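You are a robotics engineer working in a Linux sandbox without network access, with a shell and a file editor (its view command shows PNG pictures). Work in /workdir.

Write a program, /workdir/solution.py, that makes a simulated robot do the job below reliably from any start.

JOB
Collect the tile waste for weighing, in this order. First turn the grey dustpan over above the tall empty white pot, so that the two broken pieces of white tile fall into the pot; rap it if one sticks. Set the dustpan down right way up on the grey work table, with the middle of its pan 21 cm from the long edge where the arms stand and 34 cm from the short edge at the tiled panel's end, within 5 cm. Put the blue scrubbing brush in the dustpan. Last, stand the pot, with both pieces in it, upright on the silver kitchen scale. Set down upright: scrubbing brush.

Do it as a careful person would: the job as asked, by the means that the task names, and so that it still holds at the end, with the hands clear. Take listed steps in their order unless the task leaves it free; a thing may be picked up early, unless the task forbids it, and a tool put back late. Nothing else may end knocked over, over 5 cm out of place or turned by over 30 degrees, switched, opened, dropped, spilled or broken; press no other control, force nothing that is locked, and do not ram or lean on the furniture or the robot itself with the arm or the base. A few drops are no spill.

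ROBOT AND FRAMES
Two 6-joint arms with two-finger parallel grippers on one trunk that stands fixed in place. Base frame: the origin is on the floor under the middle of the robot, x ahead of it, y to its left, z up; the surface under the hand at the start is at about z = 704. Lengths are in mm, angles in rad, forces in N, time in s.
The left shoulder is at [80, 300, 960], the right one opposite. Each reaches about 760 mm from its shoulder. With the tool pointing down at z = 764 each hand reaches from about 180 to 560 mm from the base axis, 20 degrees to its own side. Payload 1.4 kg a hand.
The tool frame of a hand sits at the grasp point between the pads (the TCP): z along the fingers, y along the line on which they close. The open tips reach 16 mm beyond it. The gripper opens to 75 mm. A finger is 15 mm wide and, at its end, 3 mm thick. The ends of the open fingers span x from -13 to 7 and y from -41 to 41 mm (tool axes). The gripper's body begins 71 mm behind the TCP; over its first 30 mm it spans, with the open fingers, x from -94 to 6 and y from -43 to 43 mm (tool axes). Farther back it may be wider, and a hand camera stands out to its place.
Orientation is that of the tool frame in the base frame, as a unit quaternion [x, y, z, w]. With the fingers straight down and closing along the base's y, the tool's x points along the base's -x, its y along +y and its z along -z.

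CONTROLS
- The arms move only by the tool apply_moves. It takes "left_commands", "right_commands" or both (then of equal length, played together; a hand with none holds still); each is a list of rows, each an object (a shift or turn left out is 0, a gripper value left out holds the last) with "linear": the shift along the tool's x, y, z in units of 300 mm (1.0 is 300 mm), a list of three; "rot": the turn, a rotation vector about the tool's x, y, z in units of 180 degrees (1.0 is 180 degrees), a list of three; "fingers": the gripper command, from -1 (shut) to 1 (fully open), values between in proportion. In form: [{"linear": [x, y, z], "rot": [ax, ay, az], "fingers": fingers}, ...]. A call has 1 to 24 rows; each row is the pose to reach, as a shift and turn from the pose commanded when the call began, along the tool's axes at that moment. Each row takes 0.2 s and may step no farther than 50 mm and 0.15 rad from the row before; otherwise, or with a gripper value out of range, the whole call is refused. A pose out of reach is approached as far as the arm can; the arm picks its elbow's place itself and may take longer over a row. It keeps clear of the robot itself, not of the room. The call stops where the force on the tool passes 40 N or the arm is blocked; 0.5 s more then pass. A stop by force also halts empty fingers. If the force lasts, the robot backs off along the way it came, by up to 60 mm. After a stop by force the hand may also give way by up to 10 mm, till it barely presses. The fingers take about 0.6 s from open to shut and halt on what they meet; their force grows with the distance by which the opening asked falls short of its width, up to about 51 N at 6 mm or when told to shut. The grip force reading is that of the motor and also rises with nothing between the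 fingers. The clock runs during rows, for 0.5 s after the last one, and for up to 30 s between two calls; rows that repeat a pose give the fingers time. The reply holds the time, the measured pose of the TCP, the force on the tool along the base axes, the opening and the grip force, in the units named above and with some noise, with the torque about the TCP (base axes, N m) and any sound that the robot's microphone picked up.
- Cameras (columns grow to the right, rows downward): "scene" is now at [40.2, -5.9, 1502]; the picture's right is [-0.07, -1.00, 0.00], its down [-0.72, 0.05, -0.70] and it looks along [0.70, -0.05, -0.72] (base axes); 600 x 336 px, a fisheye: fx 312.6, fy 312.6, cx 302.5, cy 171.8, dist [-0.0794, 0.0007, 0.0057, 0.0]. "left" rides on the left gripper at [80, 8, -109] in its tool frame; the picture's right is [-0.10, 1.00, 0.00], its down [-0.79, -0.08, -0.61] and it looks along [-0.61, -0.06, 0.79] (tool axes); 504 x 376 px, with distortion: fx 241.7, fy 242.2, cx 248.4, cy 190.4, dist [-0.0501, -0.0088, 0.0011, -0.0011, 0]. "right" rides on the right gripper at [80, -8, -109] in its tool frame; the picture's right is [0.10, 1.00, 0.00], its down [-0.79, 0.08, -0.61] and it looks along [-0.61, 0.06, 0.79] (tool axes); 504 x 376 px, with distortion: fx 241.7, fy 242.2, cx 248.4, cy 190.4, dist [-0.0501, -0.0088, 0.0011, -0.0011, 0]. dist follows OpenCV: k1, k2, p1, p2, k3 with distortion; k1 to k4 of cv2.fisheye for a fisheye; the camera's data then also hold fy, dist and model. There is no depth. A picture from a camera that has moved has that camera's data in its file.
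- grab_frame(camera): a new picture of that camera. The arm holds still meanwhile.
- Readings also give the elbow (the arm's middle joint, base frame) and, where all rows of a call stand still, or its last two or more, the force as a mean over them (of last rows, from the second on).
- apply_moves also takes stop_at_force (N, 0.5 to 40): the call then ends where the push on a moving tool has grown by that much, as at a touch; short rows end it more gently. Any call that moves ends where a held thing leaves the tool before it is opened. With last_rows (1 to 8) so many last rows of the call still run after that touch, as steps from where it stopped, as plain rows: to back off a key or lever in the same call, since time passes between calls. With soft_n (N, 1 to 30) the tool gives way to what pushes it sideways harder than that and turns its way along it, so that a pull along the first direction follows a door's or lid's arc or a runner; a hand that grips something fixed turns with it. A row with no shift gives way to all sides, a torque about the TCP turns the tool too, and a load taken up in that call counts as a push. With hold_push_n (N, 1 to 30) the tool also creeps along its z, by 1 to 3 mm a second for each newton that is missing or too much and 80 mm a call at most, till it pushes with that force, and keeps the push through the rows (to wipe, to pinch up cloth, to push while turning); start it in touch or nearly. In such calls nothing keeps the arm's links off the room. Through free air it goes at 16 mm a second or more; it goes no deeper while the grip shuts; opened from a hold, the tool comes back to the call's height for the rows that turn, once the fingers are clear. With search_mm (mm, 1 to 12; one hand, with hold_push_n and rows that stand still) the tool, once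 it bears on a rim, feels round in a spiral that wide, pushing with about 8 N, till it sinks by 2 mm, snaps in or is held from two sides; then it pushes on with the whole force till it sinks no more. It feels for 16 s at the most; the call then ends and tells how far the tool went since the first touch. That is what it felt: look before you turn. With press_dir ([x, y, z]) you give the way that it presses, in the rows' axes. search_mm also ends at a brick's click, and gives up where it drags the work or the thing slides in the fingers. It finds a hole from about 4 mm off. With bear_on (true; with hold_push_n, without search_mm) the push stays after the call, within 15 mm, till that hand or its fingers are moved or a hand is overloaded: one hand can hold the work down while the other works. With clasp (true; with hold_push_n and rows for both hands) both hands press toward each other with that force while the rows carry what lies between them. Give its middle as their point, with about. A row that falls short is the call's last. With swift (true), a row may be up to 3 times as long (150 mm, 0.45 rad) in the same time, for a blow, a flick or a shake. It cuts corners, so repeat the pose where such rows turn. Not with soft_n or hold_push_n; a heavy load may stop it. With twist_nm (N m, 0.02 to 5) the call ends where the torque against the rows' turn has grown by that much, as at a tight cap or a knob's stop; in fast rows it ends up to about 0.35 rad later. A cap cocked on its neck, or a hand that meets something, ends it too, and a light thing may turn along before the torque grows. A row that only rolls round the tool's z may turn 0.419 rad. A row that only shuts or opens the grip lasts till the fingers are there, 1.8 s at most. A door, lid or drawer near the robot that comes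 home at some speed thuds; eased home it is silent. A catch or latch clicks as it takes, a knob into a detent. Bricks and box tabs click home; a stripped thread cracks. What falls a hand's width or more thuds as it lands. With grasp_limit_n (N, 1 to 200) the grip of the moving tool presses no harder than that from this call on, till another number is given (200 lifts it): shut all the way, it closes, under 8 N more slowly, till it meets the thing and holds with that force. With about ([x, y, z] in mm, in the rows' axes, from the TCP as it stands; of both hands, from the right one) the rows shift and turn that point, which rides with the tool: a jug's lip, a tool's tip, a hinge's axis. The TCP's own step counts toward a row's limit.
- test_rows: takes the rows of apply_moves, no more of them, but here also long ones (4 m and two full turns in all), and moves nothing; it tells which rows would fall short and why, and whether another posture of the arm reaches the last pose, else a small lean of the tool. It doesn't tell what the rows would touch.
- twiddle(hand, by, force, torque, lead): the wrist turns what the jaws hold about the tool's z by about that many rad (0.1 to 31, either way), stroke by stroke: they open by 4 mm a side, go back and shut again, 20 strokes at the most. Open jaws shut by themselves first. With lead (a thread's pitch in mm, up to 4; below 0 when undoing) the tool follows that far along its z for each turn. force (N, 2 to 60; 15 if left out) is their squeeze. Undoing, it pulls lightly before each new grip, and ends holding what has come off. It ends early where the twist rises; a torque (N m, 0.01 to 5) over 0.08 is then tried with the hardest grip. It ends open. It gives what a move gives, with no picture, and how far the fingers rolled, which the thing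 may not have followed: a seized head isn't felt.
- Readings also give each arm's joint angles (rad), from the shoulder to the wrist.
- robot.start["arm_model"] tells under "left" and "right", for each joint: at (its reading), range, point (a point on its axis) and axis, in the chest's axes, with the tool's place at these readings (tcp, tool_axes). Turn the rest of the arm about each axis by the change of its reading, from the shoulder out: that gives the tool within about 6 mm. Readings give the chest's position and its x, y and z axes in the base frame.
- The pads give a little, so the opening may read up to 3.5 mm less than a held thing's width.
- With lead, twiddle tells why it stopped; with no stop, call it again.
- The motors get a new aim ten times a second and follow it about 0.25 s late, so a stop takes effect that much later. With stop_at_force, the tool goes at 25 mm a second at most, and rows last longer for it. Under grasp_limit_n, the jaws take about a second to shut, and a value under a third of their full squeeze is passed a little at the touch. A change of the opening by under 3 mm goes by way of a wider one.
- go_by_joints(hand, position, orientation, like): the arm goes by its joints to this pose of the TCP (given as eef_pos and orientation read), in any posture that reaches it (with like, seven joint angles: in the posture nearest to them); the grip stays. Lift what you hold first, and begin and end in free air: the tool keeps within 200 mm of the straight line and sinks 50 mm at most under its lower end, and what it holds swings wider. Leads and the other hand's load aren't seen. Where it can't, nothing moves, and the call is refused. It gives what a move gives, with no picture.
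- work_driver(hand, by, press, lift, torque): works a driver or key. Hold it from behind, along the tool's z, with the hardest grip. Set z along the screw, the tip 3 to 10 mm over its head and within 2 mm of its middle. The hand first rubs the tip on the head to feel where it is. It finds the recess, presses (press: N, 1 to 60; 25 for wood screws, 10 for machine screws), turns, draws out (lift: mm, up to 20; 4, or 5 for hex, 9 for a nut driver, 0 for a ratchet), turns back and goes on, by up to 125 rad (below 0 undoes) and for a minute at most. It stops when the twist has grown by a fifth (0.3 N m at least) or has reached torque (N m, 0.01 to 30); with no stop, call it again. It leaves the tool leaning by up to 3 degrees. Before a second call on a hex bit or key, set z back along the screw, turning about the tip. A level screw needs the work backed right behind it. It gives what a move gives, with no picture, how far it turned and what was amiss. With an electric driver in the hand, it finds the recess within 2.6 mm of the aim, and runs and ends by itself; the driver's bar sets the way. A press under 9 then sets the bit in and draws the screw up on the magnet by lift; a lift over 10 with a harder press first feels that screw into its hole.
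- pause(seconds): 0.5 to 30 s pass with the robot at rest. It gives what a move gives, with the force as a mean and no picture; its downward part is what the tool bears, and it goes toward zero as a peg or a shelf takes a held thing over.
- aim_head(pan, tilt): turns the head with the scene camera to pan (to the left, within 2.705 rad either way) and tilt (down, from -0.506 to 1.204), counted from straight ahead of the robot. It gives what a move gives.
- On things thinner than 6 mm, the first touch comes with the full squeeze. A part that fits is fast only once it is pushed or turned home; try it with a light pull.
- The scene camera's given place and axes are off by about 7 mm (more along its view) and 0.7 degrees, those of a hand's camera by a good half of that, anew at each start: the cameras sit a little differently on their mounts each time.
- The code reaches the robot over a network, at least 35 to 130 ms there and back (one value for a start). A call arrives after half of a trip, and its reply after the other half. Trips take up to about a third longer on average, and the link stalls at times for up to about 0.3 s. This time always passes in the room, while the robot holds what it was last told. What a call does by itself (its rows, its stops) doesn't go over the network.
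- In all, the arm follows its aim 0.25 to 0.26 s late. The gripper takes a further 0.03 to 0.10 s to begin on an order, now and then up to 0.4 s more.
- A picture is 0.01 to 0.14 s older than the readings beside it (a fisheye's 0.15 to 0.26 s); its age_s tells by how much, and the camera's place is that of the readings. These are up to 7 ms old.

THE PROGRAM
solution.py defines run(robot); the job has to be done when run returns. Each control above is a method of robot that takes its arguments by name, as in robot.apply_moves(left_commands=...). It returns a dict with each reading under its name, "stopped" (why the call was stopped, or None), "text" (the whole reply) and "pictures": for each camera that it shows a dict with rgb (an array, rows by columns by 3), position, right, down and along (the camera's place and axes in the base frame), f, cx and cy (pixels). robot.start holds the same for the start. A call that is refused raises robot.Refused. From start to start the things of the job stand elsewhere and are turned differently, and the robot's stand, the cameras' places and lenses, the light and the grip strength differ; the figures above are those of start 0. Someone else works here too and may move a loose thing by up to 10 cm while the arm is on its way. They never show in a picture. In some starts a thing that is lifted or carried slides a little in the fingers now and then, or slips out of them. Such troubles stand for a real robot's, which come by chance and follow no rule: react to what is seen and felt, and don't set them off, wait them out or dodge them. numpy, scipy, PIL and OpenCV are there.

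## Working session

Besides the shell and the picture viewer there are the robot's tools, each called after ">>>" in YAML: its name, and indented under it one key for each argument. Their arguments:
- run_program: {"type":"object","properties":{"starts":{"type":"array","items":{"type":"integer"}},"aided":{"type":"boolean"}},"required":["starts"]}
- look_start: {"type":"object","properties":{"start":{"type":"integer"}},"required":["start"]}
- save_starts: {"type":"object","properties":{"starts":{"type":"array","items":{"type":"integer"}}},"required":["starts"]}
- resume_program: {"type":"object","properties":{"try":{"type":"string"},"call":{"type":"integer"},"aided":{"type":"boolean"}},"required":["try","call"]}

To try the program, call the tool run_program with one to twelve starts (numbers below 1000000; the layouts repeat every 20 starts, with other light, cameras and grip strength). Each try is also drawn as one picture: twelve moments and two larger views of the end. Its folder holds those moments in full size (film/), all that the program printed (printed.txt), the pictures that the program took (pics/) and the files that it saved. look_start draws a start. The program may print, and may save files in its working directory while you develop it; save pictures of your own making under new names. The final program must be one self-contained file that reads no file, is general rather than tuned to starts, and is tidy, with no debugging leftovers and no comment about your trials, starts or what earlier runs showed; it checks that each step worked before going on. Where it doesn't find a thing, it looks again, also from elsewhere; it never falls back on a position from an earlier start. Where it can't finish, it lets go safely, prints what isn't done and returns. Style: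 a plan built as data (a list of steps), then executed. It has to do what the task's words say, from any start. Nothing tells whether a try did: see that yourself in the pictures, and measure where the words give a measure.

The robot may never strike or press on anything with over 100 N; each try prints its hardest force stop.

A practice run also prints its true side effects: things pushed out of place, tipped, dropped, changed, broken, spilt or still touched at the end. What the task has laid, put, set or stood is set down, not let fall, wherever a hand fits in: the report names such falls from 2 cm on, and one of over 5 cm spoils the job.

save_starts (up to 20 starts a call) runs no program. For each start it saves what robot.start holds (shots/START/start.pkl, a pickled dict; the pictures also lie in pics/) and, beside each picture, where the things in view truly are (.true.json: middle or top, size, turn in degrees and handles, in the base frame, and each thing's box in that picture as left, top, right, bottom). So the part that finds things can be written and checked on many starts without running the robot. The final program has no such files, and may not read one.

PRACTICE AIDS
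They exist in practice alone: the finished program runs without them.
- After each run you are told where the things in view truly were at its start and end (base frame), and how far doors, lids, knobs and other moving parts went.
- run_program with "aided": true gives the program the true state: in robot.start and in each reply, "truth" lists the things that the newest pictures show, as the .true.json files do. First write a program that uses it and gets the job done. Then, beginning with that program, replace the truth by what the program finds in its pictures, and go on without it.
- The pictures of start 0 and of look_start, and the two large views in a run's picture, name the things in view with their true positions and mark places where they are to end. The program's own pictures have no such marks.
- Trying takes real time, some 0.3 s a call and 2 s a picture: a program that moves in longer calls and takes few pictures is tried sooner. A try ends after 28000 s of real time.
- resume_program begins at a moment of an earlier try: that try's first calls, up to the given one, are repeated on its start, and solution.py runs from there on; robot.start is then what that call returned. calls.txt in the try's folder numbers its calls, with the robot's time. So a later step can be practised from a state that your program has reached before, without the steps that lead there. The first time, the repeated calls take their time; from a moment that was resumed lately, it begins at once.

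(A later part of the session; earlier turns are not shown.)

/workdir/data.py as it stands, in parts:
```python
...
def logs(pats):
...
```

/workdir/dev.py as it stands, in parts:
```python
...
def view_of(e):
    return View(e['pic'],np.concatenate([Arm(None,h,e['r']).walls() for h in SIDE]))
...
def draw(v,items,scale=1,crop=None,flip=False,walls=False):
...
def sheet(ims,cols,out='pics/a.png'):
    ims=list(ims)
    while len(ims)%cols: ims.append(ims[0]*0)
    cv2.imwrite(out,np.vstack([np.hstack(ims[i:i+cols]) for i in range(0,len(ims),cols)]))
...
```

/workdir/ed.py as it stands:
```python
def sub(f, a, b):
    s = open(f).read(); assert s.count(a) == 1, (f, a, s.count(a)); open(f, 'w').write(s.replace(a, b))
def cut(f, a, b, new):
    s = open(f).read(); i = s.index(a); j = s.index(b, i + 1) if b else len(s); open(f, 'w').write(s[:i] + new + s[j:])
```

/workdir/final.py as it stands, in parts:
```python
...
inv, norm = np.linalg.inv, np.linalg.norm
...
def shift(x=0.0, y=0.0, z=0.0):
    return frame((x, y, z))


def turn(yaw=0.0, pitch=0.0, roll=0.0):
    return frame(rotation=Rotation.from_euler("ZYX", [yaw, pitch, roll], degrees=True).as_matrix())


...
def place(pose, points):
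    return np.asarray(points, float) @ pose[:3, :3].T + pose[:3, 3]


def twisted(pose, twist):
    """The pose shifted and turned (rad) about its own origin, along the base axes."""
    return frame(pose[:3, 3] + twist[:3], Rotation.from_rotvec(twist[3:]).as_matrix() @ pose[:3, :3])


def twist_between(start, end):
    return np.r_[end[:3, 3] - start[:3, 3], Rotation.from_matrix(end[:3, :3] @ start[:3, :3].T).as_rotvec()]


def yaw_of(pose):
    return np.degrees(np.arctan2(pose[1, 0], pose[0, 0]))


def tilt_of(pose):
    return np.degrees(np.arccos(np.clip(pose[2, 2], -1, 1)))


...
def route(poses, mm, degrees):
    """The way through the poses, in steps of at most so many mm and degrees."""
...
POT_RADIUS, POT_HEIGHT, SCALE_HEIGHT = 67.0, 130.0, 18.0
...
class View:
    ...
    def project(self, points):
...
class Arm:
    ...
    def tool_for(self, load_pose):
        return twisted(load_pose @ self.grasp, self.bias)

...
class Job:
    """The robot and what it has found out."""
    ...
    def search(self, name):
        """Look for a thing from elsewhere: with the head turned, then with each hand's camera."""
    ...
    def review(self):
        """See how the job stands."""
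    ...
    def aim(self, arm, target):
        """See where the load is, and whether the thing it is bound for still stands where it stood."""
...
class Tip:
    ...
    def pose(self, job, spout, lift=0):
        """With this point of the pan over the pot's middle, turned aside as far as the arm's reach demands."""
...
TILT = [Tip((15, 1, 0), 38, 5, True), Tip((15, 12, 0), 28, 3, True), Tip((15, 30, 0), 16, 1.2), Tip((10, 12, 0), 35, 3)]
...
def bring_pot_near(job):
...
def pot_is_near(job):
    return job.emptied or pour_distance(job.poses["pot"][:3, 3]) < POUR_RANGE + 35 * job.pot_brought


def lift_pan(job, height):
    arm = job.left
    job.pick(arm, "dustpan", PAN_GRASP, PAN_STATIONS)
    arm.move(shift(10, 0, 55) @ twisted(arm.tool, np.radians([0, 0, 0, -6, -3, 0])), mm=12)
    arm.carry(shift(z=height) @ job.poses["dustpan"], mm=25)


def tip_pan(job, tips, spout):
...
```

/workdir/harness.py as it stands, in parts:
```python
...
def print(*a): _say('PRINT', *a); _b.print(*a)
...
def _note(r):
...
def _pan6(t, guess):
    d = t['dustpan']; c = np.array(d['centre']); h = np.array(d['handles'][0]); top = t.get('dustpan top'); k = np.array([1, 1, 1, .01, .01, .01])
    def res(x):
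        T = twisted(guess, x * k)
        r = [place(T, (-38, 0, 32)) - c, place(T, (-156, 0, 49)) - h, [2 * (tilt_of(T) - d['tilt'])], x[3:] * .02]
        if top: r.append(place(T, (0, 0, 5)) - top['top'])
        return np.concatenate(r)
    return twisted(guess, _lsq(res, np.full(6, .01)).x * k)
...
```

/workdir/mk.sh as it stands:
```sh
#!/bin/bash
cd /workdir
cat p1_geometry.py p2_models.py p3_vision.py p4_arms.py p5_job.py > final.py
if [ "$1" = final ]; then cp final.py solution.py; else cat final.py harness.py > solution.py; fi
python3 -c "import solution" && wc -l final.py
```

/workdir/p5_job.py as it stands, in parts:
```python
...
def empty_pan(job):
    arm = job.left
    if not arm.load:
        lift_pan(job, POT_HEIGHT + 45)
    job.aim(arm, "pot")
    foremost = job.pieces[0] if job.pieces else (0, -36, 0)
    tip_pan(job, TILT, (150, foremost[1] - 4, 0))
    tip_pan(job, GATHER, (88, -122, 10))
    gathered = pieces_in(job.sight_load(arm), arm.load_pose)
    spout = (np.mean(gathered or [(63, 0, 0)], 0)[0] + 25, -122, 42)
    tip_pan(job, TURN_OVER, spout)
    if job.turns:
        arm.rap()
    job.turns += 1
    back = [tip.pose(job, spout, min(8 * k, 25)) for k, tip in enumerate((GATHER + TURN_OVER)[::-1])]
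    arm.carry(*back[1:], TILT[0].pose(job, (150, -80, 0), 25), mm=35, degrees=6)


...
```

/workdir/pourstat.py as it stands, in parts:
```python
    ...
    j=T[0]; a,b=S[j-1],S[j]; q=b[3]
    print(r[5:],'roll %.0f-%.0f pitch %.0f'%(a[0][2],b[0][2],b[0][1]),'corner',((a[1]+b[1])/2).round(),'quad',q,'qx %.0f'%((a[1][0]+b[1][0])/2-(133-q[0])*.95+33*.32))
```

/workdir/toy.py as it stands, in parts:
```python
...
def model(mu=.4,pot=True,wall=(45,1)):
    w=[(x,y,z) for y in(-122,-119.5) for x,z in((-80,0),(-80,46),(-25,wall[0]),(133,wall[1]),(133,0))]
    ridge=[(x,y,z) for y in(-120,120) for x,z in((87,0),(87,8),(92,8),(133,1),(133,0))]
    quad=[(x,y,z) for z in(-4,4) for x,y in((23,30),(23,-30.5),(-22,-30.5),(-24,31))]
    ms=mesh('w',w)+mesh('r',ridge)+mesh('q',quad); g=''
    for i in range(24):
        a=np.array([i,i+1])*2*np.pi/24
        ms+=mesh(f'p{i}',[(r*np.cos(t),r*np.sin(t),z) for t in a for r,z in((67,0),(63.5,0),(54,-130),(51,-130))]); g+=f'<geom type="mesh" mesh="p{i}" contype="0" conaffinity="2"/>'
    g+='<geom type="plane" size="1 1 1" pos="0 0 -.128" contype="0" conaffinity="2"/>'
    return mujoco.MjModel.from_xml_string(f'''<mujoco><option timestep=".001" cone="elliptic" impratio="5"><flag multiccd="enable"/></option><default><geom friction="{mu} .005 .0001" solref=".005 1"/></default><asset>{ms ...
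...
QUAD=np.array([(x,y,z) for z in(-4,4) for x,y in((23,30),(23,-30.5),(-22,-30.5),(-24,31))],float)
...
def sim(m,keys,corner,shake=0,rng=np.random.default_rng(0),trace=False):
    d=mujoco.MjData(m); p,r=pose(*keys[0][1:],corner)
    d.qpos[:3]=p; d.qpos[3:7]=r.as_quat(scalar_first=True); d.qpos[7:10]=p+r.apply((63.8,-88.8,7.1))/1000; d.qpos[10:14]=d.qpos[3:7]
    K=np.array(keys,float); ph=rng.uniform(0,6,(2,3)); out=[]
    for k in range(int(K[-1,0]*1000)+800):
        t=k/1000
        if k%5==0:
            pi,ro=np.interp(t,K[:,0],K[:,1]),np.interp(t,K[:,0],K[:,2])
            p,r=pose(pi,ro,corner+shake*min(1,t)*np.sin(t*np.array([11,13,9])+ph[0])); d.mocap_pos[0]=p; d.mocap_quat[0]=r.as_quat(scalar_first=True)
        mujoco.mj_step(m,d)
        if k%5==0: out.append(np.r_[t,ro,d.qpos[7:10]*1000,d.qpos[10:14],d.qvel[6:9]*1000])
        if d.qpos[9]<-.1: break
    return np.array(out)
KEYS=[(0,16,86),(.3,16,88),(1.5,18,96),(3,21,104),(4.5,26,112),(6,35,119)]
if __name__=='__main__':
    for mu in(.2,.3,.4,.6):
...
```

View /workdir/runs/034_start166/film.png

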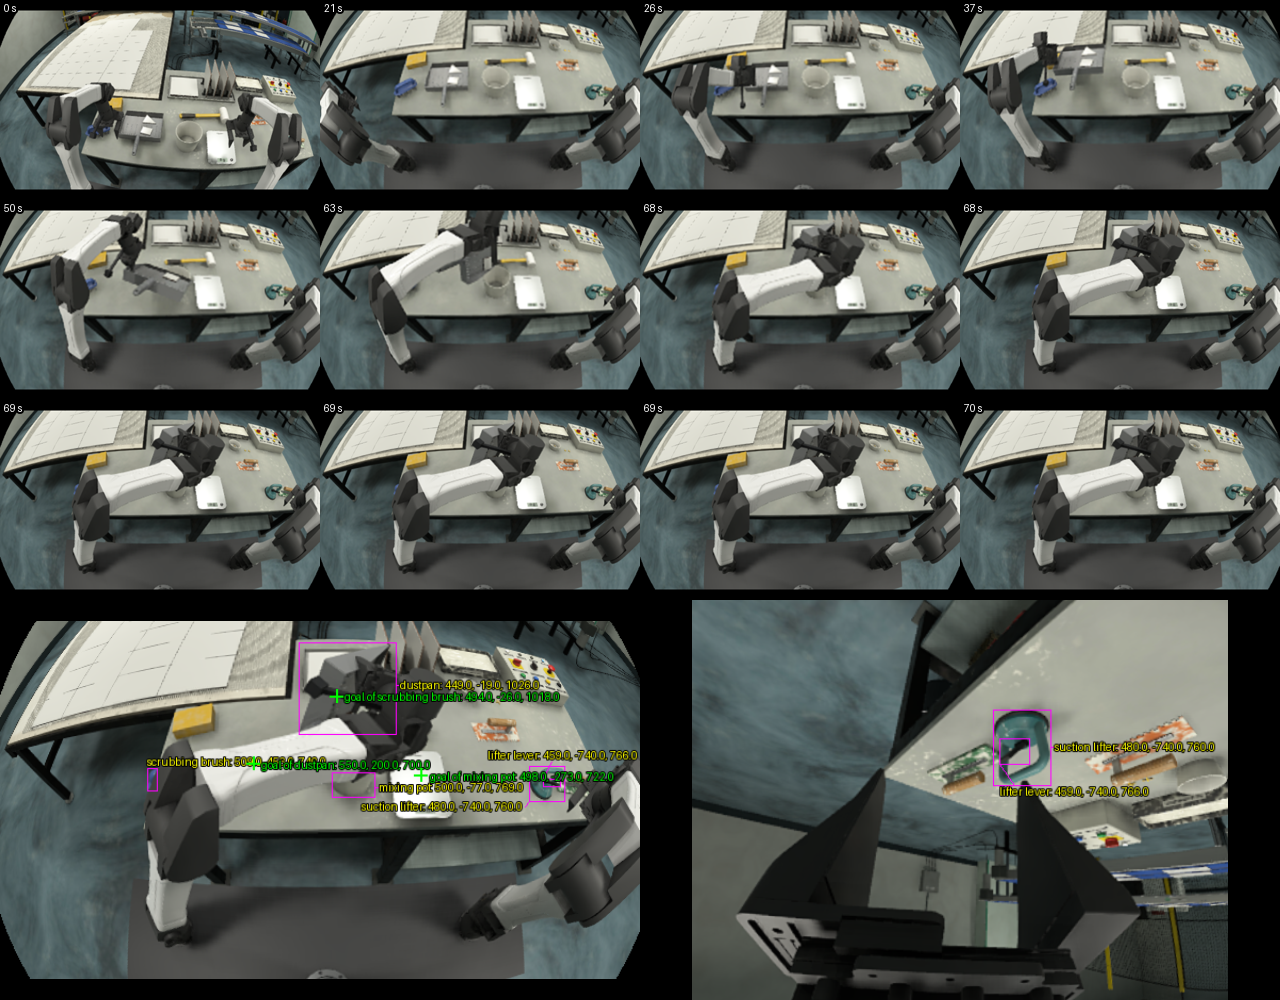

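```bash
cd /workdir && cat > toy2.py <<'E'
import toy, mujoco, numpy as np
from toy import *
TRI=np.array([(x,y,z) for z in(-4,4) for x,y in((105,-20),(40,-2),(40,-86))],float)
def margin(o,V):
    # largest radius of the piece's section at rim level, on the way through
    best=0; pts=[]
    for row in o:
        P=R.from_quat(row[5:9],scalar_first=True).apply(V)+row[2:5]
        if P[:,2].min()<0<P[:,2].max():
            for a in P[P[:,2]<0]:
                for b in P[P[:,2]>=0]: pts.append((a+(b-a)*(-a[2]/(b[2]-a[2])))[:2])
    return np.array(pts)
def centre(p):
    from scipy.optimize import minimize
    r=minimize(lambda c:np.hypot(*(p-c).T).max(),p.mean(0),method='Nelder-Mead'); return r.x,r.fun
for mu in(.15,.25,.35):
    for h in(10,25,40):
        o=sim(model(mu,False),KEYS,np.array((48,42,h*1.))); print('quad',mu,h,'roll %.0f'%o[-1,1],*centre(margin(o,QUAD)))
import re
src=open('toy.py').read()
for mu in(.25,.35,.45):
  for h in(15,30):
    c=TRI.mean(0); V=TRI-c
    ns={}; exec(src.replace("quad=[(x,y,z) for z in(-4,4) for x,y in((23,30),(23,-30.5),(-22,-30.5),(-24,31))]","quad=%r"%V.tolist()).replace("(63.8,-88.8,7.1)","(%f,%f,13)"%(c[0],c[1])).replace("__main__","x"),ns)
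    m=ns['model'](mu,False)
    o=ns['sim'](m,[(0,11,0),(.5,12,0),(3.5,30,0)],np.array((-8,-86,h*1.)))
    print('tri',mu,h,'t %.1f'%o[-1,0],*centre(margin(o,V)),'bottom',o[-1,2:5],o[-1,9:12])
E
python3 toy2.py; grep -h "TRUE pan" runs/032*/full.txt runs/028*/full.txt | awk '{print}' | grep -E "pan \[[-0-9.]+ (2[5-9]|3[0-3])(\.[0-9])? -?[0-5](\.[0-9])? ?\]" | cut -c1-130
```

```text
quad 0.15 10 roll 104 [ 10. -20.] 37.91981523125865
quad 0.15 25 roll 104 [ 12. -23.] 36.802130729218426
quad 0.15 40 roll 104 [ 18. -24.] 37.56258820123188
quad 0.25 10 roll 109 [-10. -18.] 30.548398339015446
quad 0.25 25 roll 109 [-11. -21.] 28.191057550663746
quad 0.25 40 roll 109 [-11. -24.] 26.631761223894852
quad 0.35 10 roll 114 [ -8. -20.] 30.97349314845235
quad 0.35 25 roll 114 [ -9. -23.] 28.67546158600936
quad 0.35 40 roll 114 [-10. -25.] 27.05582903542083
tri 0.25 15 t 3.3 [ 9. -7.] 41.90462121337924 bottom [ 59.  -0. -96.] [  521.    -1. -1514.]
tri 0.25 30 t 3.3 [23. -7.] 41.87760938535374 bottom [ 65.  -0. -97.] [  521.    -1. -1612.]
      TRUE pan [-26.4 28 0.8] corner [-8 -87 29] tri in pan [213 -38 -128] pot [3 -1 -122] quad in pan [66 -37 9] pot [-63 -2 68]
      TRUE pan [-28 28.9 -0.9] corner [-2 -81 28] tri in pan [217 -47 -123] pot [11 -8 -122] quad in pan [57 -33 8] pot [-66 8 69]
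      TRUE pan [-32.9 28.1 -2.2] corner [5 -72 39] tri in pan [208 -43 -139] pot [4 1 -122] quad in pan [61 -27 8] pot [-57 23 76]
      TRUE pan [-35.9 28.9 1.1] corner [4 -83 24] tri in pan [201 -43 -130] pot [1 -1 -122] quad in pan [65 -36 10] pot [-50 3 66]
      TRUE pan [-21.8 29.9 0.5] corner [-11 -83 26] tri in pan [205 -64 -105] pot [-1 -24 -101] quad in pan [64 -34 10] pot [-66 5
      TRUE pan [-24.9 32.6 -2 ] corner [-12 -83 21] tri in pan [230 -48 -100] pot [14 -12 -118] quad in pan [68 -34 10] pot [-64 5
      TRUE pan [-25.5 28.8 -1.2] corner [-5 -88 32] tri in pan [215 -34 -128] pot [4 -2 -122] quad in pan [65 -38 8] pot [-63 -3 6
      TRUE pan [-33.8 29.2 -0.4] corner [-2 -82 30] tri in pan [227 -18 -91] pot [35 21 -96] quad in pan [65 -35 8] pot [-58 4 69]
      TRUE pan [-36.6 27.2 -0.5] corner [-5 -83 38] tri in pan [213 -37 -137] pot [2 0 -122] quad in pan [68 -35 9] pot [-60 4 74]
      TRUE pan [-32 28.9 -0.9] corner [-3 -85 25] tri in pan [211 -34 -122] pot [5 1 -122] quad in pan [65 -32 9] pot [-60 5 64]
      TRUE pan [-32.6 27.9 1.2] corner [-11 -80 25] tri in pan [231 -20 -85] pot [36 24 -95] quad in pan [64 -35 9] pot [-67 7 66]
      TRUE pan [-24.9 28.8 -1.6] corner [0 -84 37] tri in pan [217 -37 -131] pot [9 -3 -122] quad in pan [66 -34 8] pot [-56 4 73]
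      TRUE pan [-37 27.2 -1.1] corner [-8 -70 35] tri in pan [218 -47 -130] pot [7 3 -122] quad in pan [234 -51 -101] pot [35 -1 -
      TRUE pan [-26 29.1 -1.9] corner [-6 -89 32] tri in pan [216 -27 -126] pot [4 2 -122] quad in pan [68 -31 10] pot [-60 2 68]
      TRUE pan [-24 28 0.9] corner [7 -76 17] tri in pan [196 -48 -124] pot [4 -0 -122] quad in pan [68 -37 10] pot [-46 9 57]
      TRUE pan [-33.9 28.9 -2.3] corner [-2 -87 41] tri in pan [225 -27 -130] pot [14 3 -122] quad in pan [65 -33 7] pot [-61 3 76
      TRUE pan [-32 28.9 -0.8] corner [-6 -41 33] tri in pan [223 -72 -126] pot [11 7 -122] quad in pan [64 -87 6] pot [-65 -6 70]
      TRUE pan [-29.9 28.7 -2.8] corner [-16 -102 43] tri in pan [233 -8 -127] pot [8 6 -122] quad in pan [67 -31 8] pot [-72 -11 
      TRUE pan [-31 27.9 -0.4] corner [-13 -77 33] tri in pan [218 -45 -129] pot [1 -0 -122] quad in pan [65 -32 9] pot [-70 13 71
      TRUE pan [-24.7 28.7 1 ] corner [-3 -85 29] tri in pan [219 -24 -95] pot [27 15 -95] quad in pan [66 -35 10] pot [-57 1 71]
      TRUE pan [-32.2 28.7 -4.4] corner [9 -69 30] tri in pan [199 -41 -131] pot [0 1 -122] quad in pan [68 -28 9] pot [-48 25 62]
      TRUE pan [-21.5 28.7 -1.8] corner [-1 -79 36] tri in pan [211 -39 -133] pot [2 -0 -122] quad in pan [68 -33 9] pot [-56 10 7
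      TRUE pan [-25.8 28 0.4] corner [-1 -87 22] tri in pan [173 -41 -115] pot [-20 -5 -99] quad in pan [67 -37 10] pot [-55 -2 62
      TRUE pan [-27.8 28.2 -0.7] corner [-4 -85 21] tri in pan [216 -33 -116] pot [13 3 -122] quad in pan [65 -35 8] pot [-61 3 58/workdir/toy2.py:15: RuntimeWarning: Mean of empty slice.
  r=minimize(lambda c:np.hypot(*(p-c).T).max(),p.mean(0),method='Nelder-Mead'); return r.x,r.fun
numpy/_core/_methods.py:144: RuntimeWarning: invalid value encountered in scalar divide
  ret = ret.dtype.type(ret / rcount)
Traceback (most recent call last):
  File "/workdir/toy2.py", line 27, in <module>
    print('tri',mu,h,'t %.1f'%o[-1,0],*centre(margin(o,V)),'bottom',o[-1,2:5],o[-1,9:12])
                                       ~~~~~~^^^^^^^^^^^^^
  File "/workdir/toy2.py", line 15, in centre
    r=minimize(lambda c:np.hypot(*(p-c).T).max(),p.mean(0),method='Nelder-Mead'); return r.x,r.fun
  File "/workdir/toy2.py", line 15, in <lambda>
    r=minimize(lambda c:np.hypot(*(p-c).T).max(),p.mean(0),method='Nelder-Mead'); return r.x,r.fun
                        ~~~~~~~~^^^^^^^^^^
TypeError: hypot() takes from 2 to 3 positional arguments but 0 were given
```

```bash
cd /workdir && cat > exp3.py <<'E'

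# the triangle in flight
def _fly(robot):
    job = Job(robot); job.review()
    if not pot_is_near(job): bring_pot_near(job); job.review()
    arm = job.left; lift_pan(job, POT_HEIGHT + 45); job.aim(arm, "pot")
    spout = (150, job.pieces[0][1] - 4, 0)
    tip_pan(job, TILT[:2], spout)
    way = route([arm.tool] + [arm.tool_for(t.pose(job, spout)) for t in TILT[2:3]], 30, 3)
    out = []
    def rec(r):
        t = _note(r)
        if 'tri' not in t or 'dustpan' not in t: return False
        T = _pan6(t, arm.tool @ inv(arm.grasp)); e = Rotation.from_matrix(T[:3, :3]).as_euler('ZYX', degrees=True); Y = turn(-e[0])
        rim = np.array(_K['mixing pot']['centre']) + (0, 0, 65); c = place(T, (133, -40, 1)); q = t['tri']
        out.append(np.r_[r.get('time_s', -1), e[1:], place(Y, c - rim), place(Y, q['centre'] - c), q['tilt'], q['yaw'] - e[0], place(inv(T), q['centre'])])
        return q['centre'][2] < rim[2] - 80
    for a, b in zip(way, way[1:]):
        t = twist_between(np.eye(4), inv(a) @ b)
        r = robot.apply_moves(left_commands=[{"linear": list(k * t[:3] / 300), "rot": list(k * t[3:] / np.pi)} for k in (.5, 1)]); job.readings.update(r)
        done = rec(r)
        for _ in range(9):
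            done = rec(robot.test_rows(left_commands=[{"linear": [0, 0, 0]}])) or done
        if done: break
    np.save('fly.npy', np.array(out))
_run = _fly
E
(cat final.py harness.py exp3.py) > solution.py; python3 -c "import solution"
```

```text
(no output)
```

>>> run_program:
  starts: [166,160,162]
  aided: true

```text
start 166: the program ran to its end; ended at 50 s after 53 calls; force stops 0; side effects: dustpan is still touched; picture: runs/036_start166/film.png
truly, at the start (base frame, mm): dustpan middle [542.0, 197.0, 736.0], turned 0.0 degrees; mixing pot middle [498.0, -72.0, 769.0], turned 143.0 degrees; broken tile piece middle [650.0, 154.0, 714.0], turned -90.0 degrees; broken tile piece middle [562.0, 162.0, 711.0], turned -90.0 degrees; work table front strip top [480.0, -70.0, 704.0], turned -90.0 degrees; scrubbing brush middle [509.0, 456.0, 746.0], turned 118.0 degrees; dustpan top [580.0, 197.0, 709.0], turned 0.0 degrees; kitchen scale pan top [498.0, -273.0, 722.0], turned -90.0 degrees; kitchen scale tare button middle [394.0, -328.0, 723.0], slid to -0.0 (shut 0.0, open 2.0); kitchen scale middle [480.0, -273.0, 713.0], turned -90.0 degrees; rubber mallet middle [700.0, -183.0, 733.0], turned -87.0 degrees; tiling sponge middle [730.0, 425.0, 727.0]
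truly, at the end (base frame, mm): dustpan middle [371.0, 28.0, 957.0], turned -26.0 degrees; mixing pot middle [498.0, -73.0, 769.0], turned 143.0 degrees; broken tile piece middle [438.0, -42.0, 901.0], turned -107.0 degrees; scrubbing brush middle [509.0, 456.0, 746.0], turned 118.0 degrees; dustpan top [395.0, 16.0, 919.0], turned -26.0 degrees; kitchen scale pan top [498.0, -273.0, 722.0], turned -90.0 degrees; lifter lever middle [459.0, -740.0, 766.0], turned to 48.0 degrees (shut 48.0, open 0.0); suction lifter middle [480.0, -740.0, 760.0], turned -90.0 degrees
truly, parts that move: kitchen scale tare button slides from 0 (shut) to 2 (open) mm: -0 at the start, -0 to -0 on the way, -0 at the end; lifter lever turns from 48 (shut) to 0 (open) degrees: 48 at the start, 48 to 48 on the way, 48 at the end

start 160: the program crashed; ended at 39 s after 23 calls; force stops 0; side effects: none; picture: runs/036_start160/film.png
truly, at the start (base frame, mm): dustpan middle [442.0, 205.0, 736.0], turned 0.0 degrees; mixing pot middle [442.0, -35.0, 769.0], turned -3.0 degrees; broken tile piece middle [550.0, 162.0, 714.0], turned -90.0 degrees; broken tile piece middle [462.0, 170.0, 711.0], turned -90.0 degrees; work table front strip top [380.0, -20.0, 704.0], turned -90.0 degrees; scrubbing brush middle [342.0, 474.0, 746.0], turned -160.0 degrees; dustpan top [480.0, 205.0, 709.0], turned 0.0 degrees; kitchen scale pan top [398.0, -265.0, 722.0], turned -90.0 degrees; kitchen scale middle [380.0, -265.0, 713.0], turned -90.0 degrees; kitchen scale tare button middle [294.0, -320.0, 723.0], slid to -0.0 (shut 0.0, open 2.0); rubber mallet middle [600.0, -175.0, 733.0], turned -87.0 degrees; tiling sponge middle [630.0, 475.0, 727.0]; notched spreader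 middle [600.0, -574.0, 739.0], turned -86.0 degrees; suction lifter middle [380.0, -690.0, 760.0], turned -90.0 degrees
truly, at the end (base frame, mm): dustpan middle [439.0, 212.0, 736.0], turned 1.0 degrees; mixing pot middle [442.0, -35.0, 769.0], turned -3.0 degrees; broken tile piece middle [546.0, 174.0, 714.0], turned -90.0 degrees; broken tile piece middle [461.0, 181.0, 711.0], turned -90.0 degrees; work table front strip top [380.0, -20.0, 704.0], turned -90.0 degrees; scrubbing brush middle [342.0, 474.0, 746.0], turned -160.0 degrees; dustpan top [477.0, 213.0, 709.0], turned 1.0 degrees; kitchen scale pan top [398.0, -265.0, 722.0], turned -90.0 degrees; tiling sponge middle [630.0, 475.0, 727.0]; lifter lever middle [359.0, -690.0, 766.0], turned to 48.0 degrees (shut 48.0, open 0.0); suction lifter middle [380.0, -690.0, 760.0], turned -90.0 degrees; grout float middle [380.0, -870.0, 739.0], turned -98.0 degrees
truly, parts that move: kitchen scale tare button slides from 0 (shut) to 2 (open) mm: -0 at the start, -0 to -0 on the way, -0 at the end; lifter lever turns from 48 (shut) to 0 (open) degrees: 48 at the start, 48 to 48 on the way, 48 at the end
Traceback (most recent call last):
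  File "solution.py", line 1106, in run
    try: _run(_Spy(robot))
         ~~~~^^^^^^^^^^^^^
  File "solution.py", line 1113, in _fly
    arm = job.left; lift_pan(job, POT_HEIGHT + 45); job.aim(arm, "pot")
                    ~~~~~~~~^^^^^^^^^^^^^^^^^^^^^^
  File "solution.py", line 871, in lift_pan
    arm.carry(shift(z=height) @ job.poses["dustpan"], mm=25)
    ~~~~~~~~~^^^^^^^^^^^^^^^^^^^^^^^^^^^^^^^^^^^^^^^^^^^^^^^
  File "solution.py", line 529, in carry
    self.move(*map(self.tool_for, load_poses), **pace)
    ~~~~~~~~~^^^^^^^^^^^^^^^^^^^^^^^^^^^^^^^^^^^^^^^^^
  File "solution.py", line 502, in move
    done = self.send([{"linear": list(t[:3] / 300), "rot": list(t[3:] / np.pi)} for t in twists], **options)
  File "solution.py", line 489, in send
    raise Mishap(f"the {name} left the fingers")
<run_path>.Mishap: the dustpan left the fingers

start 162: the program ran to its end; ended at 50 s after 65 calls; force stops 0; side effects: dustpan is still touched; picture: runs/036_start162/film.png
truly, at the start (base frame, mm): dustpan middle [442.0, 148.0, 736.0], turned 0.0 degrees; mixing pot middle [438.0, -151.0, 769.0], turned 176.0 degrees; broken tile piece middle [550.0, 105.0, 714.0], turned -90.0 degrees; broken tile piece middle [462.0, 113.0, 711.0], turned -90.0 degrees; work table front strip top [380.0, -70.0, 704.0], turned -90.0 degrees; scrubbing brush middle [320.0, 444.0, 746.0], turned -31.0 degrees; dustpan top [480.0, 148.0, 709.0], turned 0.0 degrees; kitchen scale pan top [398.0, -322.0, 722.0], turned -90.0 degrees; kitchen scale middle [380.0, -322.0, 713.0], turned -90.0 degrees; kitchen scale tare button middle [294.0, -377.0, 723.0], slid to -0.0 (shut 0.0, open 2.0); rubber mallet middle [600.0, -232.0, 733.0], turned -87.0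 degrees; tiling sponge middle [630.0, 425.0, 727.0]; notched spreader middle [600.0, -624.0, 739.0], turned -86.0 degrees
truly, at the end (base frame, mm): dustpan middle [331.0, -32.0, 959.0], turned -34.0 degrees; mixing pot middle [438.0, -150.0, 769.0], turned 175.0 degrees; broken tile piece middle [385.0, -103.0, 902.0], turned -121.0 degrees; scrubbing brush middle [320.0, 444.0, 746.0], turned -31.0 degrees; dustpan top [352.0, -47.0, 921.0], turned -34.0 degrees; kitchen scale pan top [398.0, -322.0, 722.0], turned -90.0 degrees; lifter lever middle [359.0, -740.0, 766.0], turned to 48.0 degrees (shut 48.0, open 0.0); suction lifter middle [380.0, -740.0, 760.0], turned -90.0 degrees; kitchen scale middle [380.0, -322.0, 713.0], turned -90.0 degrees; grout float middle [380.0, -920.0, 739.0], turned -98.0 degrees
truly, parts that move: kitchen scale tare button slides from 0 (shut) to 2 (open) mm: -0 at the start, -0 to -0 on the way, -0 at the end; lifter lever turns from 48 (shut) to 0 (open) degrees: 48 at the start, 48 to 48 on the way, 48 at the end
```

```bash
cd /workdir && python3 - <<'E'
import numpy as np,glob
np.set_printoptions(precision=1,suppress=True,linewidth=200)
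for r in sorted(glob.glob('runs/036*')):
    a=np.load(r+'/fly.npy'); print(r,a.shape)
    k=np.r_[True,np.abs(np.diff(a[:,6:9],axis=0)).max(1)>3]
    print(a[k][:,1:])
E
```

```text
Traceback (most recent call last):
  File "<stdin>", line 4, in <module>
FileNotFoundError: [Errno 2] No such file or directory: 'runs/036_start160/fly.npy'
```

```bash
cd /workdir && python3 - <<'E'
import numpy as np,glob
np.set_printoptions(precision=1,suppress=True,linewidth=200)
for r in sorted(glob.glob('runs/036*/fly.npy')):
    a=np.load(r); print(r,a.shape)
    k=np.r_[True,np.abs(np.diff(a[:,6:9],axis=0)).max(1)>3]
    print(a[k][:,1:])
E
```

```text
runs/036_start162/fly.npy (40, 14)
[[  13.8   -2.3  -11.3   -3.3   36.9  -59.6   -3.2   23.1   10.   -90.2   69.6  -43.6    9.1]
 [  16.1   -0.9  -10.5   -4.8   36.7  -58.1   -2.    26.3   12.   -89.8   69.9  -42.2   10. ]
 [  21.1   -1.4   -6.2   -1.5   36.   -55.9   -2.8   31.    17.   -89.2   69.7  -43.     9.7]
 [  21.1   -1.4   -6.2   -1.5   36.   -47.8   -2.2   28.    17.   -90.2   78.3  -42.5    9.8]
 [  21.1   -1.4   -6.2   -1.5   36.   -41.2   -1.4   26.    16.   -93.2   85.2  -41.6   10.4]
 [  21.1   -1.4   -6.2   -1.5   36.   -29.8   -2.2   23.    15.   -96.2   96.9  -42.5   11.7]
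 [  21.1   -1.4   -6.2   -1.5   36.   -18.2   -1.6   16.    25.   -96.2  110.3  -41.8    9.3]
 [  21.2   -1.    -9.5   -1.1   34.6   41.1   -2.9 -117.6   62.   -92.1  213.9  -41.3  -93.8]
 [  21.2   -1.    -7.5   -2.2   35.6    2.3    1.1 -137.6   31.  -108.1  185.   -36.7 -126.4]
 [  21.2   -1.    -6.1   -2.5   35.6    8.4    2.8 -156.6    1.  -109.1  197.5  -34.7 -141.9]]
runs/036_start166/fly.npy (30, 14)
[[  14.    -1.7   -8.9   -5.6   37.6  -60.1   -2.9   22.4   10.   -90.5   69.2  -43.1    8.1]
 [  19.8   -1.7   -6.9   -5.    37.2  -56.8   -3.1   28.8   16.   -90.5   69.8  -43.3    8.8]
 [  19.8   -1.7   -6.9   -5.    37.2  -52.8   -2.3   27.8   15.   -91.5   73.9  -42.5    9.3]
 [  19.8   -1.7   -6.9   -5.    37.2  -45.2   -2.    25.8   15.   -90.5   81.8  -42.3   10. ]
 [  19.8   -1.7   -6.9   -5.    37.2  -39.8   -1.7   24.8   14.   -91.5   87.2  -41.9   10.8]
 [  19.8   -1.7   -6.9   -5.    37.2  -33.1   -1.8   22.8   13.   -89.5   94.1  -42.1   11.2]
 [  19.8   -1.7   -6.9   -5.    37.2  -28.6   -1.9   21.8   12.   -90.5   98.7  -42.2   11.8]
 [  19.8   -1.7   -6.9   -5.    37.2  -19.7   -2.    14.8   29.   -91.5  109.5  -42.3    8.2]
 [  19.8   -1.7   -6.9   -5.    37.2   28.7   -1.2  -17.2   36.   -88.5  165.8  -41.    -5.5]
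 [  19.8   -1.7  -10.4   -4.5   37.2   39.2  -11.7 -116.2   70.   -98.5  209.2  -48.8  -95.3]
 [  19.8   -1.7   -9.1   -2.8   37.2   14.3   -3.6 -148.2   12.   -98.5  196.6  -39.6 -133.6]]
```

```bash
cd /workdir && cat > tiltstat.py <<'E'
import glob,re,sys,numpy as np
from scipy.spatial.transform import Rotation as R
np.set_printoptions(precision=0,suppress=True,linewidth=200)
W=[]
for r in sorted(sum([glob.glob('runs/'+p+'*') for p in sys.argv[1:]],[])):
    try: L=open(r+'/full.txt').read().split('\n')
    except: continue
    out=[]
    for i,l in enumerate(L):
        m=re.search(r'TRUE pan \[(.*?)\] corner \[(.*?)\]',l)
        if not m or 'tip_pan' not in L[i-1]: continue
        e,c=[np.array(g.split(),float) for g in m.groups()]
        Q=R.from_euler('ZYX',[0,e[1],e[2]],degrees=True)
        g=np.array([(x,y,0) for x in np.arange(-80,134,3) for y in np.arange(-122,123,3)]+[(x,-122,z) for x in np.arange(-80,134,3) for z in [np.interp(x,[-25,133],[45,1])]])
        P=Q.apply(g-(133,-122,1))+c; k=np.abs(np.hypot(*P[:,:2].T)-65)<6
        out.append((e[1],e[2],P[k,2].min() if k.any() else 99))
    out=np.array(out); 
    f=lambda k:'%3.0f'%out[k,2].min() if k.any() else '  -'
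    print(r[5:],'level',f((out[:,0]<6)&(out[:,1]<15)),'12',f((out[:,0]>=6)&(out[:,0]<20)&(out[:,1]<15)),'30',f((out[:,0]>=20)&(out[:,1]<15)),*['r%d %s'%(a,f(abs(out[:,1]-a)<b)) for a,b in((30,8),(52,8),(72,8),(87,4.5),(96,4.5),(103,3.5),(110,4),(118,5))])
E
python3 tiltstat.py 028 032
```

```text
028_start123 level  42 12  23 30  32 r30  71 r52  41 r72  -0 r87   5 r96  20 r103  30 r110  17 r118   -
028_start125 level  37 12  29 30  27 r30  72 r52  56 r72  51 r87  55 r96  57 r103  63 r110  46 r118  43
028_start126 level  21 12  12 30  16 r30  57 r52  28 r72  10 r87  11 r96   0 r103  16 r110  11 r118   4
028_start127 level  35 12  25 30  35 r30  73 r52  47 r72  32 r87  26 r96  20 r103  32 r110  25 r118  26
028_start128 level  33 12  23 30  31 r30  72 r52  56 r72  30 r87  37 r96  15 r103  22 r110  21 r118  35
028_start129 level  25 12  32 30  35 r30  70 r52  54 r72  38 r87  35 r96  33 r103  42 r110  37 r118  38
028_start130 level  43 12  24 30  31 r30  73 r52  43 r72  34 r87  46 r96  40 r103  28 r110  47 r118   -
028_start131 level  29 12  25 30  28 r30  71 r52  49 r72  36 r87  22 r96  32 r103  24 r110   7 r118  10
028_start133 level  42 12  19 30  20 r30  66 r52  52 r72  46 r87  45 r96  52 r103  51 r110  51 r118   -
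028_start134 level  22 12  27 30  31 r30  69 r52  47 r72  23 r87  25 r96  32 r103  26 r110  13 r118  13
028_start135 level  27 12  17 30  21 r30  65 r52  44 r72  49 r87  23 r96  29 r103  35 r110  29 r118  29
028_start140 level  24 12  21 30  18 r30  69 r52  47 r72  47 r87  36 r96  42 r103  27 r110  21 r118  15
032_start160 level  32 12   3 30  28 r30  54 r52  33 r72  30 r87  30 r96  40 r103  46 r110  35 r118  35
032_start161 level  34 12  13 30  25 r30  65 r52  45 r72  47 r87  34 r96  24 r103  36 r110  31 r118  27
032_start162 level  30 12  24 30  33 r30  65 r52  48 r72  30 r87  37 r96  54 r103  26 r110  15 r118  17
032_start163 level  26 12  11 30  23 r30  63 r52  28 r72  11 r87   8 r96   4 r103  22 r110  10 r118   -
032_start164 level  34 12  20 30  25 r30  77 r52  55 r72  51 r87  56 r96  51 r103  65 r110  62 r118  59
032_start165 level  39 12  22 30  16 r30  72 r52  54 r72  61 r87  56 r96  66 r103  72 r110  75 r118  52
032_start166 level  31 12  25 30  28 r30  72 r52  43 r72  24 r87  20 r96  32 r103  36 r110  33 r118  31
032_start167 level  31 12  23 30  28 r30  75 r52  48 r72  23 r87  31 r96  12 r103  42 r110  34 r118  26
032_start168 level  36 12  21 30  36 r30  71 r52  51 r72  40 r87  42 r96  12 r103  25 r110  19 r118  20
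032_start169 level  34 12  23 30  22 r30  71 r52  45 r72  45 r87  37 r96  40 r103  50 r110  55 r118  63
032_start170 level  17 12  18 30  24 r30  64 r52  55 r72  40 r87  39 r96  45 r103  26 r110  19 r118  25
032_start171 level  34 12  22 30  32 r30  73 r52  51 r72  38 r87  22 r96  24 r103  27 r110  26 r118  27
```

```bash
cd /workdir && python3 - <<'E'
from ed import *
sub('p5_job.py','tip_pan(job, TILT, (150, foremost[1] - 4, 0))','tip_pan(job, TILT, (168, foremost[1] - 4, 0))')
sub('p5_job.py','[0] + 25, -122, 42)','[0] + 13, -122, 54)')
E
./mk.sh; python3 - <<'E'
import pickle,glob,numpy as np
np.set_printoptions(precision=0,suppress=True)
for r in sorted(glob.glob('/workdir/runs/029*')+glob.glob('/workdir/runs/031*')+['/workdir/runs/032_start170']):
    L=pickle.load(open(r+'/log.pkl','rb')); K={}
    for i,e in enumerate(L):
        K.update(e['truth']); b=e['truth'].get('scrubbing brush')
        if b and b['tilt']>12 and e['cam']=='scene':
            print(r[14:],i,e['tag'],'brush-pan',np.array(b['centre'])-K['dustpan top']['top'],'abs',b['centre'],'yaw',b['yaw'],'tilt',b['tilt'],'handle',np.array(b['handles'][0])-b['centre'],'sponge',np.array(K['tiling sponge']['centre'])-K['dustpan top']['top']); break
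E
```

```text
1023 final.py
029_start1 9  brush-pan [51. 50. 48.] abs [620.0, 125.0, 757.0] yaw 54.0 tilt 24 handle [  5. -16.  30.] sponge [161. 350.  18.]
029_start13 9  brush-pan [106. 190.  21.] abs [669.0, 295.0, 730.0] yaw 136.0 tilt 106 handle [ 29.  17. -10.] sponge [117. 320.  18.]
029_start15 14  brush-pan [-93. 236.  21.] abs [427.0, 441.0, 730.0] yaw -162.0 tilt 106 handle [ -1.  33. -10.] sponge [160. 220.  18.]
029_start19 9  brush-pan [-31. 168.  21.] abs [404.0, 285.0, 730.0] yaw -173.0 tilt 106 handle [ 13. -31. -10.] sponge [195. 308.  18.]
029_start2 9  brush-pan [-99. 163.  21.] abs [368.0, 321.0, 730.0] yaw 10.0 tilt 106 handle [ -4. -33. -10.] sponge [163. 267.  18.]
029_start21 10  brush-pan [101. 155.  43.] abs [671.0, 234.0, 752.0] yaw 140.0 tilt 18 handle [14.  1. 31.] sponge [160. 346.  18.]
029_start8 10  brush-pan [139. 200.  21.] abs [675.0, 258.0, 730.0] yaw 148.0 tilt 106 handle [ 24.  22. -10.] sponge [194. 317.  18.]
031_start143 27 review/survey brush-pan [-75. 163.  38.] abs [488.0, 302.0, 747.0] yaw -8.0 tilt 62 handle [-15. -28.  14.] sponge [167. 236.  18.]
031_start144 18 review/survey brush-pan [110. 163.  21.] abs [567.0, 403.0, 730.0] yaw -14.0 tilt 111 handle [ -2.  32. -12.] sponge [173. 235.  18.]
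031_start145 21 review/survey brush-pan [-38.  57.  65.] abs [427.0, 299.0, 774.0] yaw 79.0 tilt 22 handle [ -4. -21.  27.] sponge [165. 233.  18.]
031_start146 18 review/survey brush-pan [80. 85. 50.] abs [630.0, 278.0, 759.0] yaw 64.0 tilt 17 handle [  3. -14.  31.] sponge [180. 232.  18.]
031_start147 19 review/survey brush-pan [-174.  178.   21.] abs [280.0, 368.0, 730.0] yaw -119.0 tilt 106 handle [-24.  23. -10.] sponge [176. 235.  18.]
031_start149 24 review/survey brush-pan [-48.  35.  60.] abs [462.0, 226.0, 769.0] yaw 86.0 tilt 17 handle [ -1. -19.  29.] sponge [170. 234.  18.]
031_start150 30 review/survey brush-pan [-120.  229.   21.] abs [385.0, 367.0, 730.0] yaw -144.0 tilt 106 handle [-12.  31. -10.] sponge [175. 237.  18.]
031_start152 27 review/survey brush-pan [ 92. 164.  22.] abs [601.0, 353.0, 731.0] yaw 148.0 tilt 114 handle [ 24.  21. -14.] sponge [171. 236.  18.]
032_start170 24 review/survey brush-pan [ 74. 238.  21.] abs [582.0, 379.0, 730.0] yaw -34.0 tilt 106 handle [ 11.  32. -10.] sponge [172. 234.  18.]
```

```bash
cd /workdir && cat > x26.py <<'E'
from dev import *
def brush6(b):
    c=np.array(b['centre']); h=np.array(b['handles'][0])
    best=None
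    for roll in(1,-1):
        g=shift(*c)@turn(b['yaw'],0,roll*b['tilt'])@shift(z=-42); k=np.array([1,1,1,.01,.01,.01])
        def res(x):
            T=twisted(g,x*k); return np.r_[place(T,(0,0,42))-c,place(T,(-10,0,76))-h,tilt_of(T)-b['tilt'],(yaw_of(T)-b['yaw']+180)%360-180]
        r=least_squares(res,np.full(6,.01))
        if best is None or r.cost<best[0]: best=(r.cost,twisted(g,r.x*k))
    return best[1]
if __name__=='__main__':
    ims=[];seen=set()
    for e in logs(['029*','031*','032_start170']):
        b=e['truth'].get('scrubbing brush')
        key=e['id'].split(':')[0]
        if b and b['tilt']>50 and e['cam']=='scene' and key not in seen:
            seen.add(key); v=view_of(e); u=v.project(np.array(b['centre'],float)); u=np.maximum(u,50).round()
            T=brush6(b)
            im=draw(v,[],3.5,(u[0]-50,u[1]-50,u[0]+50,u[1]+50)); cv2.putText(im,e['id'],(5,15),0,.5,(0,255,0)); ims.append(im)
    sheet(ims,4)
E
python3 x26.py
```

```text
(no output)
```

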